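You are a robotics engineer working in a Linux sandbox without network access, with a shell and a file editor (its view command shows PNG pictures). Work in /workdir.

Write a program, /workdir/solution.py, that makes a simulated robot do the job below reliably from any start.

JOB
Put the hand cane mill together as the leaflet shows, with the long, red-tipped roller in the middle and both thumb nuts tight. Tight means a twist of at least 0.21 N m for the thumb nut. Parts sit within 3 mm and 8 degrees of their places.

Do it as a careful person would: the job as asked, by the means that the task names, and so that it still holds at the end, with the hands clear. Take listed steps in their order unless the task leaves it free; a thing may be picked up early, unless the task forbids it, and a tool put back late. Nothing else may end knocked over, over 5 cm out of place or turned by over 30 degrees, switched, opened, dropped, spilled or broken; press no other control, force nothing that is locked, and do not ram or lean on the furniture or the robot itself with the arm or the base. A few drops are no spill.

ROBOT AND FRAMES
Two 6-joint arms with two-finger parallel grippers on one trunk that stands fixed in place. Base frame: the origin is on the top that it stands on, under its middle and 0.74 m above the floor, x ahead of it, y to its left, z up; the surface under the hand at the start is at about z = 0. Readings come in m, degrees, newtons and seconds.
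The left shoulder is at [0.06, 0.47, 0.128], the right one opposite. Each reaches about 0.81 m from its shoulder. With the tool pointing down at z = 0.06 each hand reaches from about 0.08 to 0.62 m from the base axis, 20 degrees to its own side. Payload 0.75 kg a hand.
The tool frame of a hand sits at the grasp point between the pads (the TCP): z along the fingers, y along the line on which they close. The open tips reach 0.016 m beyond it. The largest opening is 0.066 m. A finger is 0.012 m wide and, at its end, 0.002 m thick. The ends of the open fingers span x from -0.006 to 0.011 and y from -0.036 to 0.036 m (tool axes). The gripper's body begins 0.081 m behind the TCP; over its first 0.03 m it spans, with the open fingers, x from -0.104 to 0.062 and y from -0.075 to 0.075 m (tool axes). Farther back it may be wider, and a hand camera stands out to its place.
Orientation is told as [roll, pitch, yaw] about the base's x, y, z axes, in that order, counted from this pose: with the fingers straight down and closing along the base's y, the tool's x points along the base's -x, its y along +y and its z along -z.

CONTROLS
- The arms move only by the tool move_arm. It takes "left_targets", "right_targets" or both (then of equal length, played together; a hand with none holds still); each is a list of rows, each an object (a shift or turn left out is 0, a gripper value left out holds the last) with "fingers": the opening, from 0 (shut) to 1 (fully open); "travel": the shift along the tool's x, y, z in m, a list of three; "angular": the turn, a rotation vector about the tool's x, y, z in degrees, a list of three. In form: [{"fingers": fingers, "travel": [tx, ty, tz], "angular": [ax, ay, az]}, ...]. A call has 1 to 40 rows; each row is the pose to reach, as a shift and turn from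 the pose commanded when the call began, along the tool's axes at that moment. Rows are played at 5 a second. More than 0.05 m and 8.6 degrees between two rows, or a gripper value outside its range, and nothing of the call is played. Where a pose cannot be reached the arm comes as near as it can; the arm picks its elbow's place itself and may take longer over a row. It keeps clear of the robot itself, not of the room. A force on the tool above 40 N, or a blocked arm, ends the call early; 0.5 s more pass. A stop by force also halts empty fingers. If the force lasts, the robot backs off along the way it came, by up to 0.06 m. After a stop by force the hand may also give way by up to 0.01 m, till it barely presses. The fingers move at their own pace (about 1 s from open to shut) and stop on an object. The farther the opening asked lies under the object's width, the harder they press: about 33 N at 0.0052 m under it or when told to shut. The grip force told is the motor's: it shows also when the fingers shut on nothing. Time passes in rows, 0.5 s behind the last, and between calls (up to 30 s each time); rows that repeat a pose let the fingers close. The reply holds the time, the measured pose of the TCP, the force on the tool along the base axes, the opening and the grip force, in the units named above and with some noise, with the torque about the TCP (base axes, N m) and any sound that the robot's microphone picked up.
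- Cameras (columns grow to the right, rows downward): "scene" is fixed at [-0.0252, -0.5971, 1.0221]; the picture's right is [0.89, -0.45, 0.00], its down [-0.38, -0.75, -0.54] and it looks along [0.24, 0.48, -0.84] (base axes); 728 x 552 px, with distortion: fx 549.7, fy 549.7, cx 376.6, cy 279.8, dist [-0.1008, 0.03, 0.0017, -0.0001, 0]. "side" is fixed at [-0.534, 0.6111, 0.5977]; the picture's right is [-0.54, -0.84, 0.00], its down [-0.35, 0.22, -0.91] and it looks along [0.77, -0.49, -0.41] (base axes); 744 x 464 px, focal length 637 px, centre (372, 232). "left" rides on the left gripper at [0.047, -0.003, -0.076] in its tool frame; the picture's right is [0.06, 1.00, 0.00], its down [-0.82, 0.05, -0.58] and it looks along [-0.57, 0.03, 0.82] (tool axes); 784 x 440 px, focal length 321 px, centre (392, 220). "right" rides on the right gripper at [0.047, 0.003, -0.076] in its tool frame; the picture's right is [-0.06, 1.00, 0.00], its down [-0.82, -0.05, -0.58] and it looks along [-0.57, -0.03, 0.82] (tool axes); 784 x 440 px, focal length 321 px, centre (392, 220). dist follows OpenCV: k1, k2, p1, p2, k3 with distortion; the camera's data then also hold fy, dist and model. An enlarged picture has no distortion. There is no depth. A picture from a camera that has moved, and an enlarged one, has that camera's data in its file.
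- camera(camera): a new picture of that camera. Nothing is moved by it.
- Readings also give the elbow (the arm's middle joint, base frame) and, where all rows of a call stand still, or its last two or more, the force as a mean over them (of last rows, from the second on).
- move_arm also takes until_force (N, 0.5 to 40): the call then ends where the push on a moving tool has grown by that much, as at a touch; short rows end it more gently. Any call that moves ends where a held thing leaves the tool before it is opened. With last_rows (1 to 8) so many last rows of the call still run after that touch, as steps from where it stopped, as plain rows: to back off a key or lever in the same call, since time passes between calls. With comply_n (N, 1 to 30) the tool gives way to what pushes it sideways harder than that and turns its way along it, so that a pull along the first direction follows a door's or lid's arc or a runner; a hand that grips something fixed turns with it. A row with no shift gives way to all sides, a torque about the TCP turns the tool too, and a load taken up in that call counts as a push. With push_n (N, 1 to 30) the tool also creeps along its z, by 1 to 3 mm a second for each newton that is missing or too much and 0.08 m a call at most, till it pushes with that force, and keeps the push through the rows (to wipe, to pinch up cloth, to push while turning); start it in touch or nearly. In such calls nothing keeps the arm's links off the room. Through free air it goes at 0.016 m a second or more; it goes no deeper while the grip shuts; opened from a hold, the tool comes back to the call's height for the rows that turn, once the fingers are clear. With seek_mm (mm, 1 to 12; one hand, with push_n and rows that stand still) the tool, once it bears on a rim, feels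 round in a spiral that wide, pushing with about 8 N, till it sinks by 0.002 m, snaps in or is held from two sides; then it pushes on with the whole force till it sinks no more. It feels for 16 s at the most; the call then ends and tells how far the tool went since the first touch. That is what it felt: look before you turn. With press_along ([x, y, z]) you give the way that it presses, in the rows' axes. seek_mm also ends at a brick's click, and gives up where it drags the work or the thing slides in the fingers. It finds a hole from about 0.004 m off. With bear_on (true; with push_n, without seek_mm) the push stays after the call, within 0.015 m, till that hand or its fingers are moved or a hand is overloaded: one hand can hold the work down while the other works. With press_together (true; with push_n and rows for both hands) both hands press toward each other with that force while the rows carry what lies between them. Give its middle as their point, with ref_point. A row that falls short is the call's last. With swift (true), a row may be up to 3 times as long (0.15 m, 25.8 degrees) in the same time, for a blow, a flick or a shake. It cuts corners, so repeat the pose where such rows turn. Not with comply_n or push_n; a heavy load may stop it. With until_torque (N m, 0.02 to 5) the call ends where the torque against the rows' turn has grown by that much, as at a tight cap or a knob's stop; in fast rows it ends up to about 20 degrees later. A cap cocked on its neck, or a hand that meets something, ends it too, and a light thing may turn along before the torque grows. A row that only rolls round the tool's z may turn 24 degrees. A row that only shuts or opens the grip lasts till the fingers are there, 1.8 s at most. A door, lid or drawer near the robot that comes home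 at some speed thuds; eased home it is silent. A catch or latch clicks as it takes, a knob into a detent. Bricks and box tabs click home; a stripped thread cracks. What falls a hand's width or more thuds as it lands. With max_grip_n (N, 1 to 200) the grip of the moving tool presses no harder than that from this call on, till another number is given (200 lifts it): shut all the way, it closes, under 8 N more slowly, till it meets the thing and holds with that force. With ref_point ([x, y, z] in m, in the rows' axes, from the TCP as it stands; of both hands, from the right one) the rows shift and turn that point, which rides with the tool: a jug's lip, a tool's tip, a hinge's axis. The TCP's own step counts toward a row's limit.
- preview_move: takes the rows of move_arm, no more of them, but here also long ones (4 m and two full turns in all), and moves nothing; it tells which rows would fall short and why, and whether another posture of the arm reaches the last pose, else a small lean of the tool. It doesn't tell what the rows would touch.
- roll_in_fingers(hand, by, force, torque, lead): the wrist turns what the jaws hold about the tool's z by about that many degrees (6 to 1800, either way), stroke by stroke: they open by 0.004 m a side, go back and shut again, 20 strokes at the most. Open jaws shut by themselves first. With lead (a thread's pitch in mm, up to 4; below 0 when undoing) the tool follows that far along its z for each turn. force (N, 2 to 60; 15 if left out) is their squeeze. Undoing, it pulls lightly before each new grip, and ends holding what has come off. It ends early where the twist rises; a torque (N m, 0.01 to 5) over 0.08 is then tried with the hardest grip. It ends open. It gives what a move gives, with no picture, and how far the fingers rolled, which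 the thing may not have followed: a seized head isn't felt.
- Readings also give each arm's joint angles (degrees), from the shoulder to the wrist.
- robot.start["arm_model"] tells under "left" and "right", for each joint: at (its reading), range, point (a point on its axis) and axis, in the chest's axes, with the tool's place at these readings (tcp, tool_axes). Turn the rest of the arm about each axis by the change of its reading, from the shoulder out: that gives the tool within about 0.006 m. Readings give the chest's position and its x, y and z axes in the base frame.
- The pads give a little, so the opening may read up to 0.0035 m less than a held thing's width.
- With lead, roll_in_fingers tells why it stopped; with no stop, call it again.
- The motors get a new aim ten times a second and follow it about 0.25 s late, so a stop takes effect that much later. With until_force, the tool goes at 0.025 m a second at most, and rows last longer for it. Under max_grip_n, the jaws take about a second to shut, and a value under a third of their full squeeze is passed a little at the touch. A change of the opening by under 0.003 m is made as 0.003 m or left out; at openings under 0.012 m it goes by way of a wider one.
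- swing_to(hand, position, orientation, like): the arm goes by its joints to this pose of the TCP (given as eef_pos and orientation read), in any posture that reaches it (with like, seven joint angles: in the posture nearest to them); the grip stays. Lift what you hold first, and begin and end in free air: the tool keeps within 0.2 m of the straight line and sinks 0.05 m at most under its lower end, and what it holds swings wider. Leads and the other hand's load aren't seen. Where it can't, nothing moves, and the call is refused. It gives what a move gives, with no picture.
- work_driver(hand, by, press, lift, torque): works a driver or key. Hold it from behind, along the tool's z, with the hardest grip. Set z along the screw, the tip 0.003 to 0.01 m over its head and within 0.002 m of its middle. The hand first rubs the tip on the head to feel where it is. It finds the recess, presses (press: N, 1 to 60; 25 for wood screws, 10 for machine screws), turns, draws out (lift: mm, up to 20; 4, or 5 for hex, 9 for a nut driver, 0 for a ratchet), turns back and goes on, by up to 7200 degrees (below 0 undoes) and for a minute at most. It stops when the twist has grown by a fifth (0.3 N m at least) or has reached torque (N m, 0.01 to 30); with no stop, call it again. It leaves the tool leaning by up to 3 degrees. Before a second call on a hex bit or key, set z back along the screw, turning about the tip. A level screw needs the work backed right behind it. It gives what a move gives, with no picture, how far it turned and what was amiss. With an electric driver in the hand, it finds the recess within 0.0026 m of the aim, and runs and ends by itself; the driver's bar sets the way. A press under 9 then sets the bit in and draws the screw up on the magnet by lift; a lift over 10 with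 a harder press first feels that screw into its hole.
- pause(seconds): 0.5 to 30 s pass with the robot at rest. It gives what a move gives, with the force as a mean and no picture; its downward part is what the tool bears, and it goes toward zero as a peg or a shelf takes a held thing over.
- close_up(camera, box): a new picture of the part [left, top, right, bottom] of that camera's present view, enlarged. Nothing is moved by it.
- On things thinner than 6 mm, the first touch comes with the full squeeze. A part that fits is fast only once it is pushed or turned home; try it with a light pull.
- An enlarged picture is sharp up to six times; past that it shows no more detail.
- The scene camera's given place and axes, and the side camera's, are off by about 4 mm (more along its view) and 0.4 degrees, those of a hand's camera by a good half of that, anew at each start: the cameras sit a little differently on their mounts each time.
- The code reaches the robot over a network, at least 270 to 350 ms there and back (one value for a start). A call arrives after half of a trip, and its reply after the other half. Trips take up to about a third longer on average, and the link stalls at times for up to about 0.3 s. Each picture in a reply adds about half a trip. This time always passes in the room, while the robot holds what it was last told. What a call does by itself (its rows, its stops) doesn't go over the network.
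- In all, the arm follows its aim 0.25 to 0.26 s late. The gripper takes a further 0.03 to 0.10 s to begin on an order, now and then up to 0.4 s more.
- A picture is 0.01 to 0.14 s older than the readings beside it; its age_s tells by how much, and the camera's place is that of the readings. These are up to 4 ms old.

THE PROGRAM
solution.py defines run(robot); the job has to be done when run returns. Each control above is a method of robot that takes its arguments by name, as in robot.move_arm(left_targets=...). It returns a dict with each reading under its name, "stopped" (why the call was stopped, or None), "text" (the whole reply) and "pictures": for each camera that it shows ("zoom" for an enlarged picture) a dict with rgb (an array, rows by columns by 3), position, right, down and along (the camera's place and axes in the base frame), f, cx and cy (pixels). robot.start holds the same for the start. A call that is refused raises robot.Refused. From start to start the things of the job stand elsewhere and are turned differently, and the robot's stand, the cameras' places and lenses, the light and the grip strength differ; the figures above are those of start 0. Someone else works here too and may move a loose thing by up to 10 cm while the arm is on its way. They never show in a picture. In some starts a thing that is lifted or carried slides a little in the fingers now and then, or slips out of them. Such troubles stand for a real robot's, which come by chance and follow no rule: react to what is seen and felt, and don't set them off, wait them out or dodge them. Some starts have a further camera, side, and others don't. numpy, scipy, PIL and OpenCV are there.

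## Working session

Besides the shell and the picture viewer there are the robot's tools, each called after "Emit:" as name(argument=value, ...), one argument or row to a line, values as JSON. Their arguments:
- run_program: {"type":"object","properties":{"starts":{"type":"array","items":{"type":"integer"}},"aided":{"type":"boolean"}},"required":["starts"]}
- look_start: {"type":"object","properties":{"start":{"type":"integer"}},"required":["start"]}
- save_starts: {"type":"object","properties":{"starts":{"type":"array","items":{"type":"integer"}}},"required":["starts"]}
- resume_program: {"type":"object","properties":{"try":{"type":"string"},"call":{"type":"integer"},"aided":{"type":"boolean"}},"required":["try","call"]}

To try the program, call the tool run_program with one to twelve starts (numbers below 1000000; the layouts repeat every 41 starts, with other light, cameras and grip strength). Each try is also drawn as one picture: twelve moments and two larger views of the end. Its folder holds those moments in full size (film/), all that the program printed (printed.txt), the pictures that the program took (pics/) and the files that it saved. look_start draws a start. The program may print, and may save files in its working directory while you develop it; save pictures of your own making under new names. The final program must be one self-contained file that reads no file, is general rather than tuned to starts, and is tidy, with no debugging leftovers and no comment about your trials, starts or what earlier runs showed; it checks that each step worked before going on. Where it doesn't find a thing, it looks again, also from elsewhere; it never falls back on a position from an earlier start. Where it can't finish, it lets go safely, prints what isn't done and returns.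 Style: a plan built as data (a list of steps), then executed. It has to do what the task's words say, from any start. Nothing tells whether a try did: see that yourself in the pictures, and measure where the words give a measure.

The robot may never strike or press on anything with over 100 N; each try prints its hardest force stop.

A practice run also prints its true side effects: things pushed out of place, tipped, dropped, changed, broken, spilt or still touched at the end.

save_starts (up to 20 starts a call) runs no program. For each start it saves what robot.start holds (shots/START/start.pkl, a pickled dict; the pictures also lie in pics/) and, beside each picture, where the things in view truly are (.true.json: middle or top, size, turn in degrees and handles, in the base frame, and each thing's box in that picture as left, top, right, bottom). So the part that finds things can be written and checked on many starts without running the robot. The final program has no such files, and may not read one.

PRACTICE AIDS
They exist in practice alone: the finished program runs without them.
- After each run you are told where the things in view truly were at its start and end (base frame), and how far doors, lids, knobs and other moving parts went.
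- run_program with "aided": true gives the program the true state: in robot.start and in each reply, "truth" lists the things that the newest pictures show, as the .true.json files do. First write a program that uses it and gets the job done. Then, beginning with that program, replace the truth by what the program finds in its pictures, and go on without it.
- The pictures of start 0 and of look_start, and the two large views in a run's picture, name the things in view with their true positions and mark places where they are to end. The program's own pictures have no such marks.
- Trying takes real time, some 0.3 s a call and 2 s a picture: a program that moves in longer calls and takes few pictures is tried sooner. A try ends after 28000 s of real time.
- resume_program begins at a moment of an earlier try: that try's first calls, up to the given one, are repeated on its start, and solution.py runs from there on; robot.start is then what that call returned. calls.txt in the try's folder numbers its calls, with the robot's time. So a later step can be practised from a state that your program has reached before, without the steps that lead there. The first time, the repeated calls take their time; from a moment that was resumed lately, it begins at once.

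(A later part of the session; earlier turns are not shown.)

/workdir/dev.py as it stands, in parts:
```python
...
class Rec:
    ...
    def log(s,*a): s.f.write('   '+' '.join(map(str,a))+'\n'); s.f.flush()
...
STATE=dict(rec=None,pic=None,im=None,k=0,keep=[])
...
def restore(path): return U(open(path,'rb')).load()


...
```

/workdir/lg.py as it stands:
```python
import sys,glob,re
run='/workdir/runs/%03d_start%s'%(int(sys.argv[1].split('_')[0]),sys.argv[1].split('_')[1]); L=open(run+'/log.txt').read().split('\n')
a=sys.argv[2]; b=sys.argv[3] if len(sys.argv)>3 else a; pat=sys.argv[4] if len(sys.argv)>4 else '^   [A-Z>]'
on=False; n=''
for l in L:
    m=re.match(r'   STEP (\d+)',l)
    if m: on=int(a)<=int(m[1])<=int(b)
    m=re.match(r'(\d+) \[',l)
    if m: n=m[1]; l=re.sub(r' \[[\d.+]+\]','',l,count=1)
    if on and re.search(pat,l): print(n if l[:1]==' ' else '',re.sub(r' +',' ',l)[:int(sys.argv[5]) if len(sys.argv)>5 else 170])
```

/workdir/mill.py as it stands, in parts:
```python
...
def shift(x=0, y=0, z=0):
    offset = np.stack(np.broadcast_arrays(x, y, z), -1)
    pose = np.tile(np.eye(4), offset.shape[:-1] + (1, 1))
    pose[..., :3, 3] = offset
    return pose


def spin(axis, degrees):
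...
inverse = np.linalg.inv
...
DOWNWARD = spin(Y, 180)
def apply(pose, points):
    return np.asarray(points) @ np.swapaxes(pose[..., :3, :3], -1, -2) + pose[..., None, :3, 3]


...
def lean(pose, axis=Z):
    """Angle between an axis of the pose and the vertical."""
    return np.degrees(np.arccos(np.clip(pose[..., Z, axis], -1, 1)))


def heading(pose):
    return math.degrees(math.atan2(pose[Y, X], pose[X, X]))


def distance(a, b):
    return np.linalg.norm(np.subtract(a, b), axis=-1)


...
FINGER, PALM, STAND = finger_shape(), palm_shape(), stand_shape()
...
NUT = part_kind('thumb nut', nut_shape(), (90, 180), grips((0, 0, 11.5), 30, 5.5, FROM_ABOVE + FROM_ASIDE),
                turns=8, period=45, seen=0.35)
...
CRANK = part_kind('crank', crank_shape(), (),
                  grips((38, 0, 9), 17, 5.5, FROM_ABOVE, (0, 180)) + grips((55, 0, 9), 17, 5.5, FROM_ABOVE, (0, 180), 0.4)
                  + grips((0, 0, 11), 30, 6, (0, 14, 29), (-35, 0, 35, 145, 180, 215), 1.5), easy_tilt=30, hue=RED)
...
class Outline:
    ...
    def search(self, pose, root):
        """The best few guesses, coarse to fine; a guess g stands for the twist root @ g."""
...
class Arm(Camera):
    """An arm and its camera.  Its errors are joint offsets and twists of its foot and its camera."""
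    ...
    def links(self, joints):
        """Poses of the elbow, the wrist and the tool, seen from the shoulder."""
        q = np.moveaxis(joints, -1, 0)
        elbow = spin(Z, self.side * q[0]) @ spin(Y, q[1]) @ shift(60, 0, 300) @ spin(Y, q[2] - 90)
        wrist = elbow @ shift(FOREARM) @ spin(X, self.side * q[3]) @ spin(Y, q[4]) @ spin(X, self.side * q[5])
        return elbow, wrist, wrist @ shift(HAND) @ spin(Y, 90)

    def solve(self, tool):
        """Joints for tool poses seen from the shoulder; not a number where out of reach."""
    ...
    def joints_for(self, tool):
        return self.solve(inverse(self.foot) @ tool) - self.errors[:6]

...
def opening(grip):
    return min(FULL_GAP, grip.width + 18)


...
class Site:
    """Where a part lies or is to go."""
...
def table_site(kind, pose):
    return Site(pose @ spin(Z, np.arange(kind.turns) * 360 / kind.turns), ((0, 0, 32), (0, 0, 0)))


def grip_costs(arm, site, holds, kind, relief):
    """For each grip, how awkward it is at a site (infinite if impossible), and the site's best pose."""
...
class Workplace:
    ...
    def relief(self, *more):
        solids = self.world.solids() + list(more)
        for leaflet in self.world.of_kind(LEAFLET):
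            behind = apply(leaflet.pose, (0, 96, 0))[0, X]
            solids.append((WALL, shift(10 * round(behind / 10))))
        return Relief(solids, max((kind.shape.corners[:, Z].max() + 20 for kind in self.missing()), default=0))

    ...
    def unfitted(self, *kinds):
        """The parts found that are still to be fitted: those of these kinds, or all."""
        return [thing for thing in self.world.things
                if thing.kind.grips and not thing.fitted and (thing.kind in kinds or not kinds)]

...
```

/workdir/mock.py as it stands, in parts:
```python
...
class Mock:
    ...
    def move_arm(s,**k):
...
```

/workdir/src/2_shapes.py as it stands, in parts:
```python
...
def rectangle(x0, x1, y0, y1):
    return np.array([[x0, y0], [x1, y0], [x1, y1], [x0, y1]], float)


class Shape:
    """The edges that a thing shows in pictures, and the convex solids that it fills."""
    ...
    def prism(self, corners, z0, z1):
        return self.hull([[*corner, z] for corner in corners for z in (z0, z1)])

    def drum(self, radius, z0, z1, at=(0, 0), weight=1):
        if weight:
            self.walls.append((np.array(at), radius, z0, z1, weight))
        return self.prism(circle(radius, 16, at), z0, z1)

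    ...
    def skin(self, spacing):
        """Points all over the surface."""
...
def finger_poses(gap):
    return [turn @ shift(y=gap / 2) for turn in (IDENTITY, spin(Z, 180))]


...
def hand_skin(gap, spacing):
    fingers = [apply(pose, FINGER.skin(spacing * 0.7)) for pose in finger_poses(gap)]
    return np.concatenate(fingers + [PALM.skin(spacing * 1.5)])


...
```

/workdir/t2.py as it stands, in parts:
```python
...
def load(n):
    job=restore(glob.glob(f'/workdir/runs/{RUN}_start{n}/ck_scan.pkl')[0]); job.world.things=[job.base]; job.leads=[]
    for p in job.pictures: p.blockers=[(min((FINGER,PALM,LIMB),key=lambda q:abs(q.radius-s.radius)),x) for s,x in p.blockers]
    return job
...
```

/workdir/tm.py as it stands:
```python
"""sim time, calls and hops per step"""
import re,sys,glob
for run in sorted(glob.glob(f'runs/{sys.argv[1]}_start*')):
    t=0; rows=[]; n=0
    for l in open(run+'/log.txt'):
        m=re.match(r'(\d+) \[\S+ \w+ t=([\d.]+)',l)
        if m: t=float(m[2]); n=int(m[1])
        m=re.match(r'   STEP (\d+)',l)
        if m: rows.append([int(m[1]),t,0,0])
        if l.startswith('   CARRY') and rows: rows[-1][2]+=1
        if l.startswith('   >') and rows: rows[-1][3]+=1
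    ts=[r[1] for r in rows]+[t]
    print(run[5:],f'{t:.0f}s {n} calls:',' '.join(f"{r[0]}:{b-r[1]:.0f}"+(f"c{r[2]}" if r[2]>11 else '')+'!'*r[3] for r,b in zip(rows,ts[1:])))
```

```bash
cd /workdir && grep -h -o "out of reach[^]]*" runs/03[457]*/log.txt | sed 's/[0-9.]\+/N/g' | sort | uniq -c; grep -l "out of reach" runs/03[457]*/log.txt; python3 tm.py 037
```

```text
     16 out of reach
     14 out of reach, approached as far as the arm can: row N (row N: the arm would meet the robot's body; short by N m and N degrees)"
      2 out of reach, approached as far as the arm can: row N (row N: the arm would meet the robot's body; short by N m and N degrees)", 'stops so far: N, the hardest at N N'
runs/035_start13/log.txt
runs/035_start6/log.txt
runs/037_start13/log.txt
runs/037_start4/log.txt
037_start0 2012s 772 calls: 0:142 1:214 2:0 3:70 4:73 5:57 6:74c15 7:154c21 8:62 9:84 10:138 11:60 12:109 13:110c12 14:91 15:169 16:92 17:85 18:90 19:127c14! 20:12
037_start1 2198s 881 calls: 0:138 1:294 2:73! 3:61 4:60 5:193c22 6:85c16 7:138c18 8:61 9:51 10:121 11:58 12:114 13:84c13 14:97 15:169c17 16:79 17:168!! 18:73 19:69 20:12
037_start12 1996s 816 calls: 0:122 1:177 2:64 3:72 4:99! 5:331c20 6:75 7:140c22 8:97c28 9:130 10:101 11:62 12:110 13:95 14:321c120!!!!!!!
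037_start13 2419s 905 calls: 0:130 1:293 2:63 3:76 4:57 5:235c22 6:88c15 7:144c20 8:61 9:75 10:111 11:64 12:117 13:104 14:82 15:168 16:92 17:80 18:78 19:301!!!!!!!
037_start15 2056s 828 calls: 0:128 1:226 2:0 3:74 4:71 5:123! 6:73c17 7:152c23 8:62 9:123 10:103 11:66 12:102 13:104c13 14:76 15:85 16:100 17:85 18:85 19:204c25!! 20:15
037_start21 2343s 907 calls: 0:141 1:260 2:0 3:227c18! 4:71 5:121 6:72c15 7:74c14 8:56 9:49 10:118 11:47 12:112 13:87 14:152! 15:425c15!! 16:86 17:79 18:78 19:77 20:11
037_start4 1119s 440 calls: 0:134 1:248 2:0 3:87!! 4:66 5:139!!!! 6:74c17 7:65c12 8:59 9:57 10:113 11:78!!!!!!!
037_start5 2059s 794 calls: 0:128 1:266 2:0 3:65 4:58 5:56 6:74c16 7:146c18 8:76 9:119 10:118 11:59 12:107 13:103c12 14:81 15:103c13 16:85 17:166 18:75 19:162c14! 20:13
037_start7 2307s 893 calls: 0:154 1:302 2:62 3:147c41 4:73 5:63 6:72c15 7:151c21 8:108c22 9:139 10:115 11:65 12:105 13:118c18 14:79 15:109 16:92 17:79 18:103 19:158c18! 20:13
037_start9 2494s 1012 calls: 0:117 1:221 2:0 3:61 4:226c16!! 5:188c12 6:67c12 7:72c15 8:206c83 9:125!! 10:100 11:60 12:122 13:86 14:76 15:83 16:81 17:155 18:165c14 19:271c23!! 20:11
```

```bash
cd /workdir && cat > g1.py <<'E'
import dev,re
from dev import *
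D=sum((pickle.load(open(f'runs/036_start{n}/guard.pkl','rb')) for n in (3,6)),[])
c=Counter(re.sub(r'[\d.]+','N',t) for _,_,t in D)
for k,v in c.most_common(8): print(v,k[:600])
for tool,gap,t in D:
    if 'row 5' in t and 'row 4' not in t: print(tool[:3,3].round(),gap,t[:400]); break
E
python3 g1.py
```

```text
1090 every row is in reach
83 left hand would fall short: row N, N (row N: joint N at its end (N is at the shoulder); short by N m and N degrees; another posture of the arm reaches the last pose)
47 left hand would fall short: row N (row N: the arm would meet the robot's body; short by N m and N degrees; no clear posture reaches the last pose from here; it does with the tool turned by [-N, N, N] degrees about the base axes)
45 left hand would fall short: row N (row N: the arm would meet the robot's body; short by N m and N degrees; no clear posture reaches the last pose from here)
39 left hand would fall short: row N (row N: the arm would meet the robot's body; short by N m and N degrees; no clear posture reaches the last pose from here; it does with the tool turned by [N, N, -N] degrees about the base axes)
25 left hand would fall short: row N (row N: the arm would meet the robot's body; short by N m and N degrees; no clear posture reaches the last pose from here; it does with the tool turned by [-N, N, -N] degrees about the base axes)
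22 left hand would fall short: row N (row N: the arm would meet the robot's body; short by N m and N degrees; no clear posture reaches the last pose from here; it does with the tool turned by [N, N, N] degrees about the base axes)
8 left hand would fall short: row N, N (row N: the arm would meet the robot's body; short by N m and N degrees; no clear posture reaches the last pose from here)
[170. 351.  24.] 48 left hand would fall short: row 5 (row 5: the arm would meet the robot's body; short by 0.05 m and 0.0 degrees; no clear posture reaches the last pose from here; it does with the tool turned by [-5.0, 30.0, 0.0] degrees about the base axes)
```

```bash
cd /workdir && cat > g2.py <<'E'
import dev,re
from dev import *
D=sum((pickle.load(open(f'runs/036_start{n}/guard.pkl','rb')) for n in (3,6)),[])
S=[]
for tool,gap,t in D:
    if t=='every row is in reach' or 'row 5' not in t and not re.search(r'row [\d, ]*5 ',t): lab=0
    elif 'body' in t: lab=1
    else: continue
    sh=re.search(r'short by ([\d.]+) m',t)
    S.append((tool,gap,lab,float(sh[1])*1000 if sh else 0))
print(len(S),sum(s[2] for s in S))
foot=np.array([60,470,0])
near=[s for s in S if distance(s[0][:2,3],foot[:2])<210]
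print(len(near),sum(s[2] for s in near),'trunk',sum(s[2] for s in S)-sum(s[2] for s in near))
parts={'finger':lambda g:np.concatenate([apply(p,FINGER.skin(4)) for p in finger_poses(g)]),
 'rail':lambda g:Shape().prism(rectangle(-28,28,-76,76),-104,-78).skin(6),
 'cam':lambda g:Shape().prism(rectangle(33,63,-12,12),-100,-68).skin(6),
 'back':lambda g:Shape().prism(rectangle(-105,-25,-24,24),-160,-96).skin(6),
 'wrist':lambda g:Shape().drum(38,-230,-104).skin(8)}
bands=np.arange(0,260,20)
for name,f in parts.items():
    sk={g:f(g) for g in (32,48,66)}; R=np.full((len(near),len(bands)),999.)
    for i,(tool,gap,lab,_) in enumerate(near):
        p=apply(tool,sk[gap])-foot; r=np.hypot(p[:,0],p[:,1])
        for k,b in enumerate(bands):
            m=(p[:,2]>=b)&(p[:,2]<b+20)
            if m.any(): R[i,k]=r[m].min()
    L=np.array([s[2] for s in near])
    print(name,'min r of safe by z band',R[L==0].min(0).round(), '\n   3rd',np.sort(R[L==0],0)[3].round())
E
python3 g2.py
```

```text
1307 216
875 205 trunk 11
finger min r of safe by z band [106. 103. 109. 111.  85.  83.  84.  81.  78.  78. 999. 999. 999.] 
   3rd [117. 114. 116. 113.  95.  92.  87.  82.  80.  82. 999. 999. 999.]
rail min r of safe by z band [999. 999. 123. 118.  95.  89.  81.  80.  53.  49.  49. 999. 999.] 
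   3rd [999. 999. 176. 131.  97.  92.  85.  84.  72.  57.  58. 999. 999.]
cam min r of safe by z band [999. 187. 159. 109.  83.  83.  83.  83.  66.  63.  66.  85. 999.] 
   3rd [999. 234. 187. 111.  91.  91.  84.  91.  82.  80.  80. 100. 999.]
back min r of safe by z band [200. 190. 183. 144.  80.  79.  79.  79.  34.  32.  31.  30.  30.] 
   3rd [261. 227. 208. 175. 142. 100.  98.  87.  58.  51.  50.  44.  44.]
wrist min r of safe by z band [999. 999. 999. 174. 159. 121. 108. 100.  81.  60.  43.  26.  16.] 
   3rd [999. 999. 999. 205. 176. 128. 112. 108. 101.  94.  87.  82.  73.]
```

```bash
cd /workdir && cat >> g2.py <<'E'
print()
cases=[]
for run in ('035_start13','035_start6','037_start13','037_start4'):
    for l in open(f'runs/{run}/log.txt'):
        if 'out of reach,' in l:
            m=re.search(r' ([lr]) \[(.*?)\] \[(.*?)\] gap ([\d.]+)',l); p=np.array(m[2].split(),float); o=np.array(m[3].split(),float)
            T=shift(*p)@spin(Z,o[2])@spin(Y,o[1])@spin(X,o[0])@DOWNWARD; f=np.array([60,470 if m[1]=='l' else -470,0])
            out=[]
            for name,fn in parts.items():
                q=apply(T,fn(round(float(m[4]))))-f; r=np.hypot(q[:,0],q[:,1]); 
                for lo,hi in((0,80),(80,160)):
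                    k=(q[:,2]>=lo)&(q[:,2]<hi)
                    if k.any() and r[k].min()<130: i=np.flatnonzero(k)[r[k].argmin()]; out.append(f'{name} r{r[i]:.0f} z{q[i,2]:.0f} az{np.degrees(np.arctan2(q[i,1],q[i,0])):.0f}')
            print(run,p,o,m[4],out)
# azimuth dependence
P=np.concatenate([apply(t,hand_skin(g,7))-foot for t,g,lab,_ in near if not lab]); az=np.degrees(np.arctan2(P[:,1],P[:,0])); r=np.hypot(P[:,0],P[:,1])
for lo,hi in((0,60),(60,80),(80,100),(100,130),(130,160)):
    print(lo,hi,[int(r[k].min()) if (k:=(P[:,2]>=lo)&(P[:,2]<hi)&(az>=a)&(az<a+15)).any() else 0 for a in range(-105,90,15)])
E
python3 g2.py | tail -22
```

```text
035_start13 [156.7 363.8  62.6] [ -0.5  -0.5 -80.6] 47.9 ['finger r112 z78 az-58', 'finger r96 z111 az-62', 'rail r92 z157 az-79', 'cam r88 z130 az-31']
035_start13 [156.9 363.3  59.5] [ -0.7  -0.7 -80.9] 47.9 ['finger r109 z79 az-59', 'finger r96 z108 az-62', 'rail r92 z154 az-78', 'cam r88 z127 az-31']
035_start6 [198.4 456.2  23.3] [ 4.  44.8 57. ] 37.4 ['finger r112 z28 az-4', 'finger r117 z81 az11', 'rail r115 z102 az30']
035_start6 [198.7 454.9  23.9] [ 4.2 44.7 57. ] 37.4 ['finger r113 z29 az-5', 'finger r116 z81 az9', 'rail r115 z103 az29']
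035_start6 [199.7 458.5  29.1] [  -4.3  -45.1 -122.5] 37.4 ['finger r114 z34 az-3', 'finger r117 z81 az10', 'rail r118 z108 az30']
035_start6 [199.  457.7  27.3] [ 4.2 45.1 57.5] 37.4 ['finger r113 z32 az-4', 'finger r117 z84 az11', 'rail r117 z106 az30']
035_start6 [199.8 459.7  30.1] [  -4.2  -45.  -122.8] 37.4 ['finger r114 z35 az-3', 'finger r117 z81 az10', 'rail r119 z109 az31']
037_start13 [  77.2 -313.7   25.6] [-2.9 28.6  2. ] 48.1 ['finger r113 z78 az82', 'finger r112 z91 az78', 'rail r92 z111 az68']
037_start13 [  75.7 -314.8   26. ] [-3.2 28.7  1.8] 48.1 ['finger r112 z79 az82', 'finger r111 z92 az78', 'rail r90 z111 az69']
037_start13 [  76.2 -314.6   25.6] [   2.9  -28.6 -178.7] 48.1 ['finger r112 z78 az82', 'finger r111 z94 az77', 'rail r90 z111 az69']
037_start13 [  76.4 -314.    26.2] [-2.8 28.6  2.2] 48.1 ['finger r113 z79 az82', 'finger r111 z92 az78', 'rail r91 z111 az68']
037_start13 [  76.2 -314.5   25.7] [   3.1  -28.7 -178.8] 48.1 ['finger r113 z78 az82', 'finger r111 z94 az77', 'rail r90 z111 az69']
037_start13 [  76.7 -314.5   25.7] [   2.7  -28.4 -178.8] 48.1 ['finger r112 z78 az82', 'finger r110 z94 az77', 'rail r90 z111 az69']
037_start13 [  76.2 -314.2   25.9] [   3.   -28.5 -178.8] 48.1 ['finger r113 z78 az82', 'finger r111 z95 az77', 'rail r90 z111 az69']
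037_start4 [  37.7 -289.    31.7] [  2.9  21.5 -10.3] 48.0 ['finger r120 z78 az84', 'finger r118 z85 az83', 'rail r93 z117 az79']
037_start4 [  37.3 -288.4   31.9] [ -3.  -21.8 170. ] 48.0 ['finger r121 z78 az84', 'finger r118 z85 az83', 'rail r94 z119 az81']
0 60 [0, 120, 112, 103, 110, 116, 110, 107, 123, 123, 116, 132, 165]
60 80 [166, 128, 112, 111, 121, 116, 110, 111, 110, 117, 108, 113, 159]
80 100 [165, 113, 91, 101, 88, 80, 83, 103, 87, 83, 105, 105, 161]
100 130 [141, 97, 85, 92, 79, 79, 82, 89, 84, 83, 83, 97, 153]
130 160 [126, 91, 81, 83, 79, 79, 80, 80, 81, 80, 81, 100, 116]
```

```bash
cd /workdir && cat > g3.py <<'E'
import dev,re
from dev import *
from scipy.optimize import minimize
D=sum((pickle.load(open(f'runs/036_start{n}/guard.pkl','rb')) for n in (3,6)),[])
S=[]
foot=np.array([60,470,0])
for tool,gap,t in D:
    if t=='every row is in reach': lab=0
    elif 'no clear posture' in t: lab=1
    else: continue
    if distance(tool[:2,3],foot[:2])<210: S.append((shift(*-foot)@tool,gap,lab))
C=[]
for run in ('035_start13','035_start6','037_start13','037_start4'):
    for l in open(f'runs/{run}/log.txt'):
        if 'out of reach,' in l:
            m=re.search(r' ([lr]) \[(.*?)\] \[(.*?)\] gap ([\d.]+)',l); p=np.array(m[2].split(),float); o=np.array(m[3].split(),float)
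            T=shift(*p)@spin(Z,o[2])@spin(Y,o[1])@spin(X,o[0])@DOWNWARD; M=np.diag([1,1 if m[1]=='l' else -1,1,1])
            C.append((shift(*-foot)@M@T@M,float(m[4]),2))
A=S+C; T=np.array([a[0] for a in A]); G=np.array([a[1] for a in A]); L=np.array([a[2] for a in A])
print(len(S),(L==1).sum())
def cyl(p,R,H):
    a,b=np.hypot(p[...,0],p[...,1])-R,p[...,2]-H
    return np.hypot(np.maximum(a,0),np.maximum(b,0))+np.minimum(np.maximum(a,b),0)
def loss(d):
    k=L<2; return np.logaddexp(0,np.where(L[k]==1,1,-1)*d[k]/1.5).sum()
def report(name,f,x0):
    best=None
    for s in range(4):
        r=minimize(lambda x:loss(f(x)),x0+np.random.default_rng(s).normal(0,6*(s>0),len(x0)),method='Powell',options=dict(maxfev=1500))
        if best is None or r.fun<best.fun: best=r
    d=f(best.x); print(name,round(best.fun),best.x.round(),'wrong',((d<0)!=(L==1))[L<2].sum(),'worst missed',np.sort(d[L==1])[-5:].round(),'worst false',np.sort(d[L==0])[:5].round(),'cases',d[L==2].round())
u=np.linspace(0,1,7)
def seg(a,b):
    a,b=(np.stack(np.broadcast_arrays(*v,G),-1)[:,:3] for v in (a,b)); p=a[:,None]*(1-u[:,None])+b[:,None]*u[:,None]
    return np.einsum('nij,nkj->nki',T[:,:3,:3],p)+T[:,None,:3,3]
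def f1(x):
    R1,H1,R2,H2,a,zr,rr,b,c,rf=x
    ds=[(seg((0,a,zr),(0,-a,zr)),rr)]+[(seg((0,s*(G/2+b),10),(0,s*(G/2+c),-65)),rf) for s in (1,-1)]
    return np.min([np.minimum(cyl(p,R1,H1),cyl(p,R2,H2)).min(1)-r for p,r in ds],0)
report('capsules',f1,np.array([100,75,60,160,55,-90,30,0,15,12.]))
def f2(x):
    R1,H1,R2,H2,a,zr,rr,b,c,rf=x
    ds=[(seg((0,a,zr),(0,-a,zr)),rr)]+[(seg((0,s*(b),10),(0,s*(c),-65)),rf) for s in (1,-1)]
    return np.min([np.minimum(cyl(p,R1,H1),cyl(p,R2,H2)).min(1)-r for p,r in ds],0)
report('capsules, fixed gap',f2,np.array([100,75,60,160,55,-90,30,33,48,12.]))
for g in (None,66):
    sk={k:hand_skin(g or k,14) for k in (32,37,48,66)}; n=min(map(len,sk.values()))
    P=np.array([apply(t,sk[int(round(k))][:n]) for t,k in zip(T,G)]); P=P[np.arange(len(P))[:,None],np.argsort(cyl(P,105,90),1)[:,:120]]
    report(f'skin {g}',lambda x:np.minimum(cyl(P,x[0],x[1]),cyl(P,x[2],x[3])).min(1)-x[4],np.array([100,75,70,160,10.]))
E
python3 g3.py
```

```text
880 210
capsules 150 [126.  83.  38. 160.  24. -83.  38.  14.  38.  -4.] wrong 54 worst missed [ 5.  7.  7.  8. 10.] worst false [-10.  -9.  -8.  -7.  -6.] cases [  2.   3. -15. -15. -14. -14. -13. -10. -11. -12. -10. -11. -12. -11.  -5.  -5.]
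capsules, fixed gap 127 [125.  76.  32. 160.  23. -78.  41.  36.  68.  -3.] wrong 48 worst missed [5. 5. 5. 6. 7.] worst false [-10.  -8.  -7.  -6.  -5.] cases [  4.   3. -17. -17. -16. -17. -16. -11. -12. -12. -11. -12. -12. -12.  -5.  -5.]
skin None 233 [132.  87. -40. 145. -10.] wrong 73 worst missed [ 8.  8.  8.  9. 10.] worst false [-19. -15. -10.  -8.  -8.] cases [ -6.  -7. -10.  -9.  -9.  -9.  -9.  -6.  -7.  -7.  -6.  -7.  -7.  -7.  -1.  -1.]
skin 66 110 [119.  83. -94. 152.  -3.] wrong 44 worst missed [4. 5. 5. 6. 7.] worst false [-12. -10.  -6.  -5.  -4.] cases [ -3.  -4. -15. -15. -14. -14. -14.  -8.  -9.  -9.  -8.  -9.  -9.  -8.  -4.  -3.]
```

```bash
cd /workdir && cat > t8.py <<'E'
from mock import *
import mill as m
def load(run,tag):
    dev.STATE['rec']=type('R',(),dict(Refused=Exception))(); return restore(f'runs/{run}/ck_{tag}.pkl')
def guard(arm,tool,gap):
    x,y,z=apply(inverse(arm.shoulder)@arm.shoulder@arm.links(arm.joints_for(tool))[-1] if 0 else arm.links(arm.joints_for(tool))[-1],hand_skin(gap,7)).T
    a,b=np.hypot(x,y)-119,z+128-83
    return (np.hypot(np.maximum(a,0),np.maximum(b,0))+np.minimum(np.maximum(a,b),0)).min()+3
if __name__=='__main__':
  for run,tag,kind in (('037_start13',18,CRANK),('037_start4',10,NUT)):
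    job=load(run,tag); p=job.unfitted(kind)[0]; arm=job.arms[1]; rel=job.relief(); site=table_site(kind,p.pose); print(p.pose[:3,3],heading(p.pose))
    for g in kind.grips:
        for pose in site.poses:
            c,_=grip_costs(arm,Site(pose[None],site.way),[g],kind,rel)
            if np.isfinite(c[0]): t=pose@g.pose; print('  w',g.width,'at',g.pose[:3,3].round(),'tilt',round(180-lean(t)),'dir',round(np.degrees(np.arctan2(-t[1,2],-t[0,2]))),'cost',c[0].round(1),'guard',guard(arm,t,opening(g)).round(),arm.joints_for(t).round())
E
python3 t8.py
```

```text
[  67.81 -307.26   -0.17] 147.0561592379692
  w 30 at [-4. -3. 22.] tilt 29 dir 2 cost 7.8 guard -5.0 [  57.   -9.  151.   25.   60. -142.]
  w 30 at [-2. -1. 22.] tilt 14 dir 3 cost 8.6 guard -7.0 [  71.  -18.  154.   15.   52. -121.]
  w 30 at [-2. -1. 22.] tilt 14 dir 3 cost 8.6 guard -7.0 [ 71. -18. 154.  15.  52.  59.]
  w 30 at [-4. -3. 22.] tilt 29 dir 2 cost 7.6 guard -5.0 [ 57.  -9. 151.  25.  60.  38.]
[  34.46 -293.12    0.02] -12.404084348247505
  w 30 at [-8.  0. 21.] tilt 51 dir -12 cost 34.2 guard -20.0 [  47.    3.  154.   50.   64. -162.]
  w 30 at [-8.  0. 21.] tilt 51 dir 33 cost 6.9 guard 37.0 [  67.   14.  135.   29.   77. -166.]
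  w 30 at [-7.  0. 22.] tilt 45 dir -12 cost 31.5 guard -20.0 [  51.   -3.  155.   48.   60. -155.]
  w 30 at [-7.  0. 22.] tilt 45 dir 33 cost 5.3 guard 32.0 [  69.    9.  137.   28.   73. -164.]
  w 30 at [-6.  0. 23.] tilt 37 dir -12 cost 22.6 guard -15.0 [  57.   -9.  156.   44.   55. -145.]
  w 30 at [-6.  0. 23.] tilt 37 dir 33 cost 3.6 guard 27.0 [  72.    3.  140.   26.   68. -160.]
  w 30 at [-5.  0. 23.] tilt 29 dir -12 cost 7.7 guard -5.0 [  65.  -15.  156.   39.   51. -133.]
  w 30 at [-4.  0. 23.] tilt 21 dir -12 cost 1.9 guard 2.0 [  74.  -18.  156.   31.   47. -118.]
  w 30 at [ 4.  0. 23.] tilt 21 dir -12 cost 1.9 guard 2.0 [ 74. -18. 156.  31.  47.  62.]
  w 30 at [ 5.  0. 23.] tilt 29 dir -12 cost 7.6 guard -5.0 [ 65. -15. 156.  39.  51.  47.]
  w 30 at [ 6.  0. 23.] tilt 37 dir -12 cost 22.5 guard -15.0 [ 57.  -9. 156.  44.  55.  35.]
  w 30 at [ 6.  0. 23.] tilt 37 dir 33 cost 3.4 guard 27.0 [ 72.   3. 140.  26.  68.  20.]
  w 30 at [ 7.  0. 22.] tilt 45 dir -12 cost 32.7 guard -20.0 [ 51.  -3. 155.  48.  60.  25.]
  w 30 at [ 7.  0. 22.] tilt 45 dir 33 cost 5.1 guard 32.0 [ 69.   9. 137.  28.  73.  16.]
```

```bash
cd /workdir && python3 lg.py 37_4 3 3 '^(\d|   (CHOOSE|>|CARRY|LOAD|SEATED))' 125 | sed 's/stops so far.*//; s/t=[0-9.]* //' | head -60
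```

```text
134  CHOOSE long roller [315. 93. 0.] 0/4 right angle 21 w 14 tilt 21
 135 move_arm r [ 400.6 -374.4 300.8] [ 0.4 -11.2 16.5] gap 65.9 grip 0.1 F [-2.4, 0.5, -2.5] 
 136 move_arm r [279.1 32.3 238.7] [ 0.5 -22.1 67.7] gap 65.9 grip 0.0 F [-2.7, -3.5, -2.9] 
 137 move_arm r [300.1 77.9 160.9] [ 0.7 -22.1 67.5] gap 65.9 grip 0.0 F [5.9, 13.1, 4.0] 
 138 move_arm r [300.4 77.5 160.6] [ 0.6 -22.1 67.6] gap 32.0 grip 0.1 F [5.6, 12.8, 4.1] 
 139 camera t=None right 
 140 move_arm r [305.5 86. 131.3] [ 0.4 -22.1 67.5] gap 32.0 grip 0.0 F [0.6, 1.0, -0.4] 
 141 move_arm r [308.6 92.7 116.9] [ 0.5 -22.3 67.4] gap 32.0 grip 0.2 F [3.2, 6.4, 2.3] 
 142 move_arm r [309.1 93.6 109.5] [ 0.7 -22. 67.3] gap 32.0 grip 0.0 F [-0.6, 1.4, 0.5] 
 143 move_arm r [309.8 94.1 109.6] [ 0.5 -22.2 67.4] gap 13.4 grip 25.9 F [1.4, 4.3, -0.1] 
 144 camera t=None right 
144  LOAD True [ 1.24 0.37 -0.37 0.03 0.36 -0.8 ] gap 13.4
 145 move_arm r [309.1 93.1 139.6] [ 0.6 -21.7 67.5] gap 13.4 grip 26.2 F [-7.4, -16.6, -8.7] 
 146 camera t=None right 
146  LOAD True [ 1.31 0.45 -0.39 0. 0.4 -0.88] gap 13.4
 147 move_arm r [303.3 81. 119.4] [ 0.8 -17.7 67.5] gap 13.4 grip 26.1 F [-6.5, -16.3, -6.7] stopped in row 4 (right h
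147  > Trying to fit the middle roller: right arm stopped: stopped in row 4 (right hand): the force on the tool passed its limit 
 148 pause ['
 149 swing_to r [303.2 80.4 110.8] [ 0.8 -16.8 67.4] gap 13.4 grip 26.1 F [0.9, 0.2, 0.1] ['
 150 move_arm r [307.5 87.5 125.4] [ 0.6 -20. 67.5] gap 13.4 grip 26.4 F [0.1, -0.2, -3.0] stopped in row 7 (right han
150  > Trying to fit the middle roller: right arm stopped: stopped in row 7 (right hand): the force on the tool passed its limit 
 151 pause ['
 152 swing_to r [306.6 86.4 114.6] [ 0.6 -18.7 67.5] gap 13.4 grip 26.1 F [0.4, 0.5, 0.4] ['
 153 move_arm r [308.7 87.7 281.2] [ -0.4 -39.2 67.8] gap 13.4 grip 25.8 F [8.3, 17.3, 4.0] ['
 154 move_arm r [ 250.2 -147.8 240.2] [ 0.7 -21.8 61.6] gap 13.4 grip 26.0 F [2.1, 3.4, -5.0] ['
 155 move_arm r [ 248.6 -150.3 167.6] [ 1.1 -21.8 60.9] gap 13.4 grip 25.9 F [-1.7, -4.7, -7.5] ['
 156 camera t=None right 
156  LOAD True [ 1.55 0.73 -0.53 -0.19 0.54 -1.22] gap 13.4
 157 move_arm r [ 298.7 -149.3 155.6] [ 0.6 -22.1 60.5] gap 13.4 grip 25.8 F [-2.1, -1.6, -6.5] ['
157  CARRY [ 301.2 -152. 44. ] miss [0.6 0.2 2.2]
 158 camera t=None right 
158  LOAD True [ 1.52 0.68 -0.57 -0.14 0.42 -1.15] gap 13.4
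 159 move_arm r [ 297.4 -150.7 149. ] [ 0.7 -21.9 60.9] gap 13.4 grip 25.7 F [-1.4, -0.9, -5.4] ['
159  CARRY [ 300.9 -152.1 40. ] miss [-1.2 -1.2 -0.4]
 160 move_arm r [ 300.1 -149.5 149.3] [ 0.4 -22. 60.8] gap 13.4 grip 25.9 F [1.3, 1.5, -4.3] ['
160  CARRY [ 301.3 -151.9 40. ] miss [ 1.7 -0.3 -0.1]
 161 move_arm r [ 298.5 -150.3 147.7] [ 0.7 -21.8 60.7] gap 13.4 grip 25.8 F [1.7, 2.0, -3.6] ['
161  CARRY [ 300.7 -151.8 40. ] miss [-0. -1.2 -1.7]
 162 move_arm r [ 299.4 -149.4 149.1] [ 0.5 -22. 60.7] gap 13.4 grip 25.6 F [-2.0, -3.5, -8.3] ['
162  CARRY [ 301.4 -151.7 40. ] miss [ 0.7 -0.2 -0.3]
 163 move_arm r [ 298.6 -149.4 148.3] [ 0.7 -21.9 60.6] gap 13.4 grip 26.5 F [3.4, 3.7, -3.8] ['
163  CARRY [ 300.9 -151.9 40. ] miss [ 0. -0.1 -1.1]
 164 move_arm r [ 298.1 -149.7 139.4] [ 0.7 -22.1 60.7] gap 13.4 grip 25.9 F [-5.6, -5.3, -9.3] ['
164  CARRY [ 301.1 -152. 29. ] miss [-0.7 0.2 1. ]
 165 move_arm r [ 298.7 -149.8 130.1] [ 0.9 -22.2 60.8] gap 13.4 grip 25.6 F [-2.0, -0.4, -6.3] ['
165  CARRY [ 301.1 -152. 19. ] miss [-0.5 0.5 1.7]
 166 camera t=None right 
166  LOAD True [ 1.47 0.68 -0.58 0.32 0.13 -1. ] gap 13.4
 167 move_arm r [ 299.1 -149.1 130.8] [ 0.8 -22.3 60.7] gap 32.5 grip 0.0 F [-3.2, -2.7, -4.2] ['
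 168 move_arm r [ 289.9 -164. 186.8] [ 0.7 -23.2 61.1] gap 32.5 grip 0.0 F [3.3, 3.2, 1.3] ['
 169 camera t=None right 
169  SEATED [-0.1 -0.1 -0.1] 0/-1
```

```bash
cd /workdir && python3 lg.py 37_4 5 5 '^(\d+ move|   (CHOOSE|>|CARRY|LOAD|SEATED))' 125 | sed 's/stops so far.*//; s/t=[0-9.]* //; s/move_arm//' | sed -n '1,2p;14,70p'
```

```text
197  CHOOSE short roller [595. 132. 0.] 0/19 left angle 21 w 14 tilt 21
 198  l [574.2 146.5 169.7] [ 1.5 -20.9 -27.2] gap 32.5 grip 0.0 F [8.9, -5.0, 4.1] ['
211  > Trying to fit the right roller: left arm stopped: stopped in row 3 (left hand): the force on the tool passed its limit at 
 214  l [574.2 148. 117.7] [ 2.1 -12.4 -26.6] gap 13.4 grip 26.1 F [10.5, -7.4, 1.6] stopped in row 6 (left ha
214  > Trying to fit the right roller: left arm stopped: stopped in row 6 (left hand): the force on the tool passed its limit at 
 217  l [573.6 147.6 106.3] [ 2.1 -11.5 -26.7] gap 13.4 grip 26.2 F [-2.7, 2.2, -2.1] stopped in row 4 (left h
217  > Trying to fit the right roller: left arm stopped: stopped in row 4 (left hand): the force on the tool passed its limit at 
 219  l [572.1 147.8 105.2] [ 1.7 -11.7 -26.6] gap 13.4 grip 25.8 F [20.0, -12.6, -4.6] ['
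 221  l [573.6 145.8 271.9] [ -1. -32.4 -26. ] gap 13.4 grip 26.0 F [20.7, -12.7, 8.2] ['
 222  l [168.5 -7.1 255.2] [ -0.7 -18.9 -121. ] gap 13.4 grip 26.2 F [-3.0, 6.5, -11.2] ['
 223  l [185.6 -54.4 134.5] [ -0.3 -19.4 -121.4] gap 13.4 grip 25.8 F [-0.7, -0.6, -4.8] ['
224  LOAD True [ 0.66 1.16 -1.47 -0.55 -0.5 -0.86] gap 13.4
 225  l [185.8 -53.9 114.5] [ -0.3 -20.3 -121.9] gap 13.4 grip 26.4 F [-0.3, 2.9, -5.1] ['
225  CARRY [180. -60. 12.] miss [1.3 0. 1. ]
 226  l [184.2 -54.5 106.7] [ -0.4 -20.5 -122. ] gap 13.4 grip 26.1 F [-0.1, -3.0, -3.3] ['
226  CARRY [179.6 -59.9 4. ] miss [-0.3 -0.9 1.2]
 227  l [185.2 -53.8 105.7] [ -0.4 -20.5 -121.9] gap 13.4 grip 26.6 F [2.9, -5.6, -3.1] ['
227  CARRY [180. -59.7 4. ] miss [ 0.4 -0.4 0.2]
 228  l [184.6 -54.9 101.9] [ -0.4 -20.8 -121.8] gap 13.4 grip 26.5 F [-0.6, -0.5, -4.2] ['
228  CARRY [180. -60. -2.] miss [-0.4 -1.7 2.5]
 229  l [184.8 -54.8 102. ] [ -0.3 -20.8 -121.9] gap 32.5 grip 0.0 F [1.8, -4.1, -1.7] ['
 230  l [195.3 -38.8 159. ] [ 0.3 -21.4 -122.1] gap 32.5 grip 0.0 F [4.2, -9.8, 3.5] ['
231  CHOOSE short roller [182. -60. 0.] 0/-75 right angle 7 w 14 tilt 7
 232  l [381.2 340.2 266.2] [ -4.7 -10.3 -45.1] gap 32.5 grip 0.1 F [3.9, -1.2, 2.9] ['
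 233  l [183.2 556. 284.4] [-0.1 -0.4 35. ] gap 32.5 grip 0.1 F [-0.8, 1.9, -0.4] ['
 234  r [ 339.1 -369.2 280.7] [ 2.9 2. -0.2] gap 32.5 grip 0.0 F [1.0, 0.3, 0.4] ['
 235  r [183.5 -52.9 201.1] [ 2.8 6.9 34.2] gap 32.5 grip 0.1 F [1.3, 3.6, 1.8] ['
 236  r [183.6 -51.9 162.7] [ 2.6 7.2 33.7] gap 32.5 grip 0.1 F [-1.2, -2.8, -3.3] ['
 237  r [183.6 -52. 163. ] [ 2.6 7.2 33.7] gap 32.5 grip 0.0 F [-1.4, -3.2, -3.2] ['
 239  r [180.6 -54.2 130. ] [ 2.4 7.2 32.9] gap 32.5 grip 0.1 F [0.0, -1.2, -1.1] ['
 240  r [179.2 -54.3 111.9] [ 2.6 7.1 32.7] gap 32.5 grip 0.1 F [2.8, 8.0, 1.3] ['
 241  r [177.3 -56.3 106.2] [ 2.4 7.3 33. ] gap 32.5 grip 0.1 F [-2.5, -6.3, -3.8] ['
 242  r [177.4 -56.1 106.5] [ 2.5 7.2 33. ] gap 13.4 grip 26.0 F [-0.1, -1.4, -0.1] ['
243  LOAD True [ 0.91 -0.65 -1.36 -0.14 0.17 0.85] gap 13.4
 244  r [177.7 -54.9 136.2] [ 2.4 7.5 33.2] gap 13.4 grip 26.6 F [3.0, 8.2, -2.5] ['
245  LOAD True [ 0.9 -0.64 -1.32 -0.02 0.26 0.87] gap 13.4
 246  r [ 160.8 -102.2 208.1] [ 2. 8. 33.5] gap 13.4 grip 26.2 F [1.8, 5.0, -3.1] ['
 247  r [ 248.8 -200.3 163.2] [ 2. 5.2 78.6] gap 13.4 grip 26.2 F [0.5, 1.9, -7.1] ['
248  LOAD True [ 1.08 -0.99 -0.78 0.06 0.14 -0.37] gap 13.4
 249  r [ 296.8 -199.1 152.9] [ 1.6 4.5 77.5] gap 13.4 grip 26.3 F [-2.9, -4.0, -6.7] ['
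249  CARRY [ 300.4 -204.5 44. ] miss [-0. 1.4 2.7]
250  LOAD True [ 1.07 -0.94 -0.98 -0.05 0.07 0.44] gap 13.4
 251  r [ 296.4 -197.6 146.4] [ 1.9 5.1 78.2] gap 13.4 grip 25.5 F [-1.7, -2.5, -6.6] ['
251  CARRY [ 300. -202.4 40. ] miss [-0.9 0.1 0.4]
 252  r [ 298.4 -196.4 147.6] [ 1.6 4.8 78.2] gap 13.4 grip 25.8 F [-1.0, -1.2, -5.8] ['
252  CARRY [ 300.8 -201.4 40. ] miss [0.9 0.7 1.6]
 253  r [ 297.2 -196.7 146.5] [ 1.7 4.9 78.2] gap 13.4 grip 26.1 F [3.3, 3.9, -1.5] ['
253  CARRY [ 300.2 -201.9 40. ] miss [0.2 0.7 0.5]
 254  r [ 297.3 -196.6 134.9] [ 1.7 5.1 78.2] gap 13.4 grip 26.1 F [-2.2, -1.4, -6.8] ['
254  CARRY [ 300.4 -201.4 29. ] miss [-0. 0. -0.1]
 255  r [ 297. -196.7 125.7] [ 1.7 5.1 78.1] gap 13.4 grip 26.6 F [-0.3, -1.8, -2.9] ['
255  CARRY [ 300.4 -201.4 17.9] miss [-0.3 -0. 1.8]
256  LOAD True [ 1.13 -1.07 -0.91 0.13 0.27 0.47] gap 13.4
 257  r [ 297.3 -196.8 125.9] [ 1.6 5.1 78.2] gap 32.5 grip 0.0 F [-2.1, -1.1, -2.4] ['
 258  r [ 299.2 -189.2 183.5] [ 1.4 4.7 78.5] gap 32.5 grip 0.0 F [4.9, 6.4, 3.4] ['
259  SEATED [ 0.4 -0.1 -1.1] 1/-30
```

```bash
cd /workdir && cat > f1.py <<'E'
import dev,re,glob
from dev import *
rows=[]
for f in sorted(glob.glob('runs/03[57]_start*/log.txt')):
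    for l in open(f):
        m=re.search(r'^(\d+) .*move_arm.* ([lr]) \[(.*?)\] \[(.*?)\] gap ([\d.]+) grip [\d.]+ F \[(.*?)\]',l)
        if m:
            p=np.array(m[3].split(),float); o=np.array(m[4].split(),float); F=np.array(m[6].split(','),float)
            T=shift(*p)@spin(Z,o[2])@spin(Y,o[1])@spin(X,o[0])@DOWNWARD; a=Arm.__new__(Arm); a.side=-1 if m[2]=='l' else 1
            q=a.solve(inverse(shift(60,-470*a.side,128))@T); rows.append([*q,np.linalg.norm(F),'passed its limit' in l])
            if 'passed its limit' in l: print(f[5:17],m[1],q.round(),p)
R=np.array(rows)
for lo in range(24,100,4):
    k=(R[:,2]>=lo)&(R[:,2]<lo+4)
    if k.any(): print(lo,k.sum(),np.percentile(R[k,6],[50,90,100]).round())
for lo in range(10,60,8):
    k=(R[:,4]>=lo)&(R[:,4]<lo+8)
    if k.any(): print('wrist',lo,k.sum(),np.percentile(R[k,6],[50,90,100]).round())
E
python3 f1.py; python3 lg.py 37_9 4 4 '^(\d+ (move|swing)|   (CHOOSE|>|CARRY|LOAD|SEATED))' 125 | sed 's/stops so far.*//; s/t=[0-9.]* //; s/move_arm//' | sed -n '1,30p'
```

```text
037_start21/ 183 [ 72.  38.  64.   4.  39. -10.] [ 250.9 -153.9  115.3]
037_start4/l 147 [66. 41. 50.  1. 71. -2.] [303.3  81.  119.4]
037_start4/l 150 [66. 41. 50.  1. 70. -2.] [307.5  87.5 125.4]
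037_start4/l 208 [33. 48. 31. -4. 77.  7.] [600.  131.5 155.6]
037_start4/l 211 [33. 49. 35. -4. 78.  7.] [591.7 137.1 123.3]
037_start4/l 214 [33. 49. 34. -4. 85.  7.] [574.2 148.  117.7]
037_start4/l 217 [33. 50. 34. -3. 84.  7.] [573.6 147.6 106.3]
037_start9/l 164 [ 40. -15. 143.  58.  29.  95.] [253.7 196.9 102.1]
037_start9/l 170 [ 40. -15. 143.  59.  29.  94.] [253.9 196.9 102.1]
24 2 [18. 20. 21.]
28 13 [15. 22. 22.]
32 27 [18. 23. 30.]
36 55 [15. 24. 30.]
40 132 [14. 23. 26.]
44 302 [12. 21. 26.]
48 336 [11. 19. 28.]
52 408 [ 9. 18. 24.]
56 456 [ 9. 17. 23.]
60 419 [ 9. 16. 26.]
64 463 [ 6. 14. 23.]
68 588 [ 6. 13. 18.]
72 456 [ 6. 12. 21.]
76 460 [ 6. 12. 16.]
80 531 [ 5. 11. 22.]
84 603 [ 5. 10. 17.]
88 548 [ 5.  9. 14.]
92 550 [ 5.  9. 17.]
96 429 [ 4.  9. 26.]
wrist 10 2 [3. 4. 4.]
wrist 18 20 [ 3.  8. 10.]
wrist 26 47 [ 5.  8. 21.]
wrist 34 125 [ 4. 10. 20.]
wrist 42 316 [ 4.  7. 15.]
wrist 50 448 [ 4.  8. 14.]
wrist 58 778 [ 4.  9. 28.]
147  CHOOSE short roller [388. 553. 24.] 90/-101 left angle 45 w 48 tilt 46
 148  l [308.8 141.3 218.8] [ 4.5 7. -61.2] gap 32.4 grip 0.0 F [-0.7, 1.9, -4.1] 
 149  l [286.3 574. 235.1] [ -4.9 -41. -10.6] gap 32.4 grip 0.0 F [-2.9, 0.7, -1.4] 
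 150  l [290. 567.6 59.6] [ -6.3 -42.9 -11.9] gap 32.4 grip 0.0 F [-0.5, -2.1, -2.4] 
 151  l [290. 567.7 59.7] [ -6.2 -42.9 -12. ] gap 65.9 grip 0.2 F [0.6, 1.5, -3.4] 
 153  l [313.4 560.7 37.7] [ -5.8 -43.4 -12.5] gap 65.9 grip 0.1 F [0.8, 1.5, -2.1] 
 154  l [324.5 553.8 26.6] [ -5.8 -43.6 -13.1] gap 65.9 grip 0.0 F [-4.4, -7.2, 0.1] 
 155  l [328.4 553.1 22.8] [ -6.2 -43.9 -12.7] gap 65.9 grip 0.2 F [-1.9, -0.3, -0.6] 
 156  l [329.4 554.5 22.8] [ -5.4 -44. -13.1] gap 46.8 grip 32.6 F [1.6, 0.8, 0.5] 
157  LOAD True [-1.25 -1.02 0.24 0.07 0.69 1.96] gap 46.8
 158  l [326.1 553.3 50.2] [ -6.1 -42.7 -12.5] gap 46.8 grip 32.6 F [1.8, 4.3, -8.9] 
159  LOAD True [-1.28 -1. 0.18 -0.06 0.44 2.11] gap 46.8
 160  l [321.9 557.9 168.9] [ -5.4 -40.9 -11.3] gap 46.8 grip 32.9 F [0.4, -2.0, -7.5] 
 161  l [212.7 241. 229.2] [ -3.9 41.1 102.1] gap 46.8 grip 32.4 F [2.3, 0.9, -5.8] 
 162  l [243.1 201.4 109.7] [ -3.6 42.7 100.1] gap 46.8 grip 33.1 F [-0.5, 1.4, -4.3] 
163  LOAD True [-1.23 -1.02 0.07 -0.09 0.46 2.12] gap 46.8
 164  l [253.7 196.9 102.1] [ -1. 42.5 100.7] gap 46.8 grip 32.7 F [-0.4, 2.7, -1.1] stopped in row 8 (left ha
164  > Trying to fit the left roller: left arm stopped: stopped in row 8 (left hand): the force on the tool passed its limit at 4
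 166  l [254.9 195.9 115.2] [ -0.8 43. 101.7] gap 46.8 grip 32.7 F [-2.8, -3.5, -8.6] ['
 167 swing_to l [254.4 196.2 113.6] [ -0.7 42.7 101.7] gap 46.8 grip 32.8 F [1.2, -0.8, 1.0] ['
 168  l [244.1 201.1 107.9] [ -3.5 42.4 100.5] gap 46.8 grip 32.6 F [-0.3, -2.3, -5.8] ['
169  LOAD True [-1.19 -0.98 0.11 -0.07 0.45 2.11] gap 46.8
 170  l [253.9 196.9 102.1] [ -0.8 42.7 101. ] gap 46.8 grip 33.0 F [-1.4, 4.4, 2.8] stopped in row 7 (left ha
170  > Trying to fit the left roller: left arm stopped: stopped in row 7 (left hand): the force on the tool passed its limit at 5
 172  l [254.9 195.1 116. ] [ -1.4 43.4 100.8] gap 46.8 grip 32.6 F [-0.9, -3.2, -5.8] ['
 173 swing_to l [254.5 195.4 115. ] [ -1.4 43.2 100.6] gap 46.8 grip 33.0 F [-0.9, -1.6, 1.9] ['
 174  l [221.7 228.6 293.6] [-27.4 58. 80.9] gap 46.8 grip 32.8 F [-1.6, -4.1, -5.0] ['
 175  l [339. 379.6 230.6] [-49.3 -6.1 44.7] gap 46.8 grip 32.5 F [0.9, -1.3, -3.5] ['
 176  l [325.4 564.1 176.3] [ -6.7 -42. -9.6] gap 46.8 grip 32.7 F [-0.7, 0.0, -3.9] ['
 177  l [327.8 556.2 52.4] [ -8.3 -43.2 -10.1] gap 46.8 grip 32.8 F [-0.7, -0.5, -6.8] ['
```

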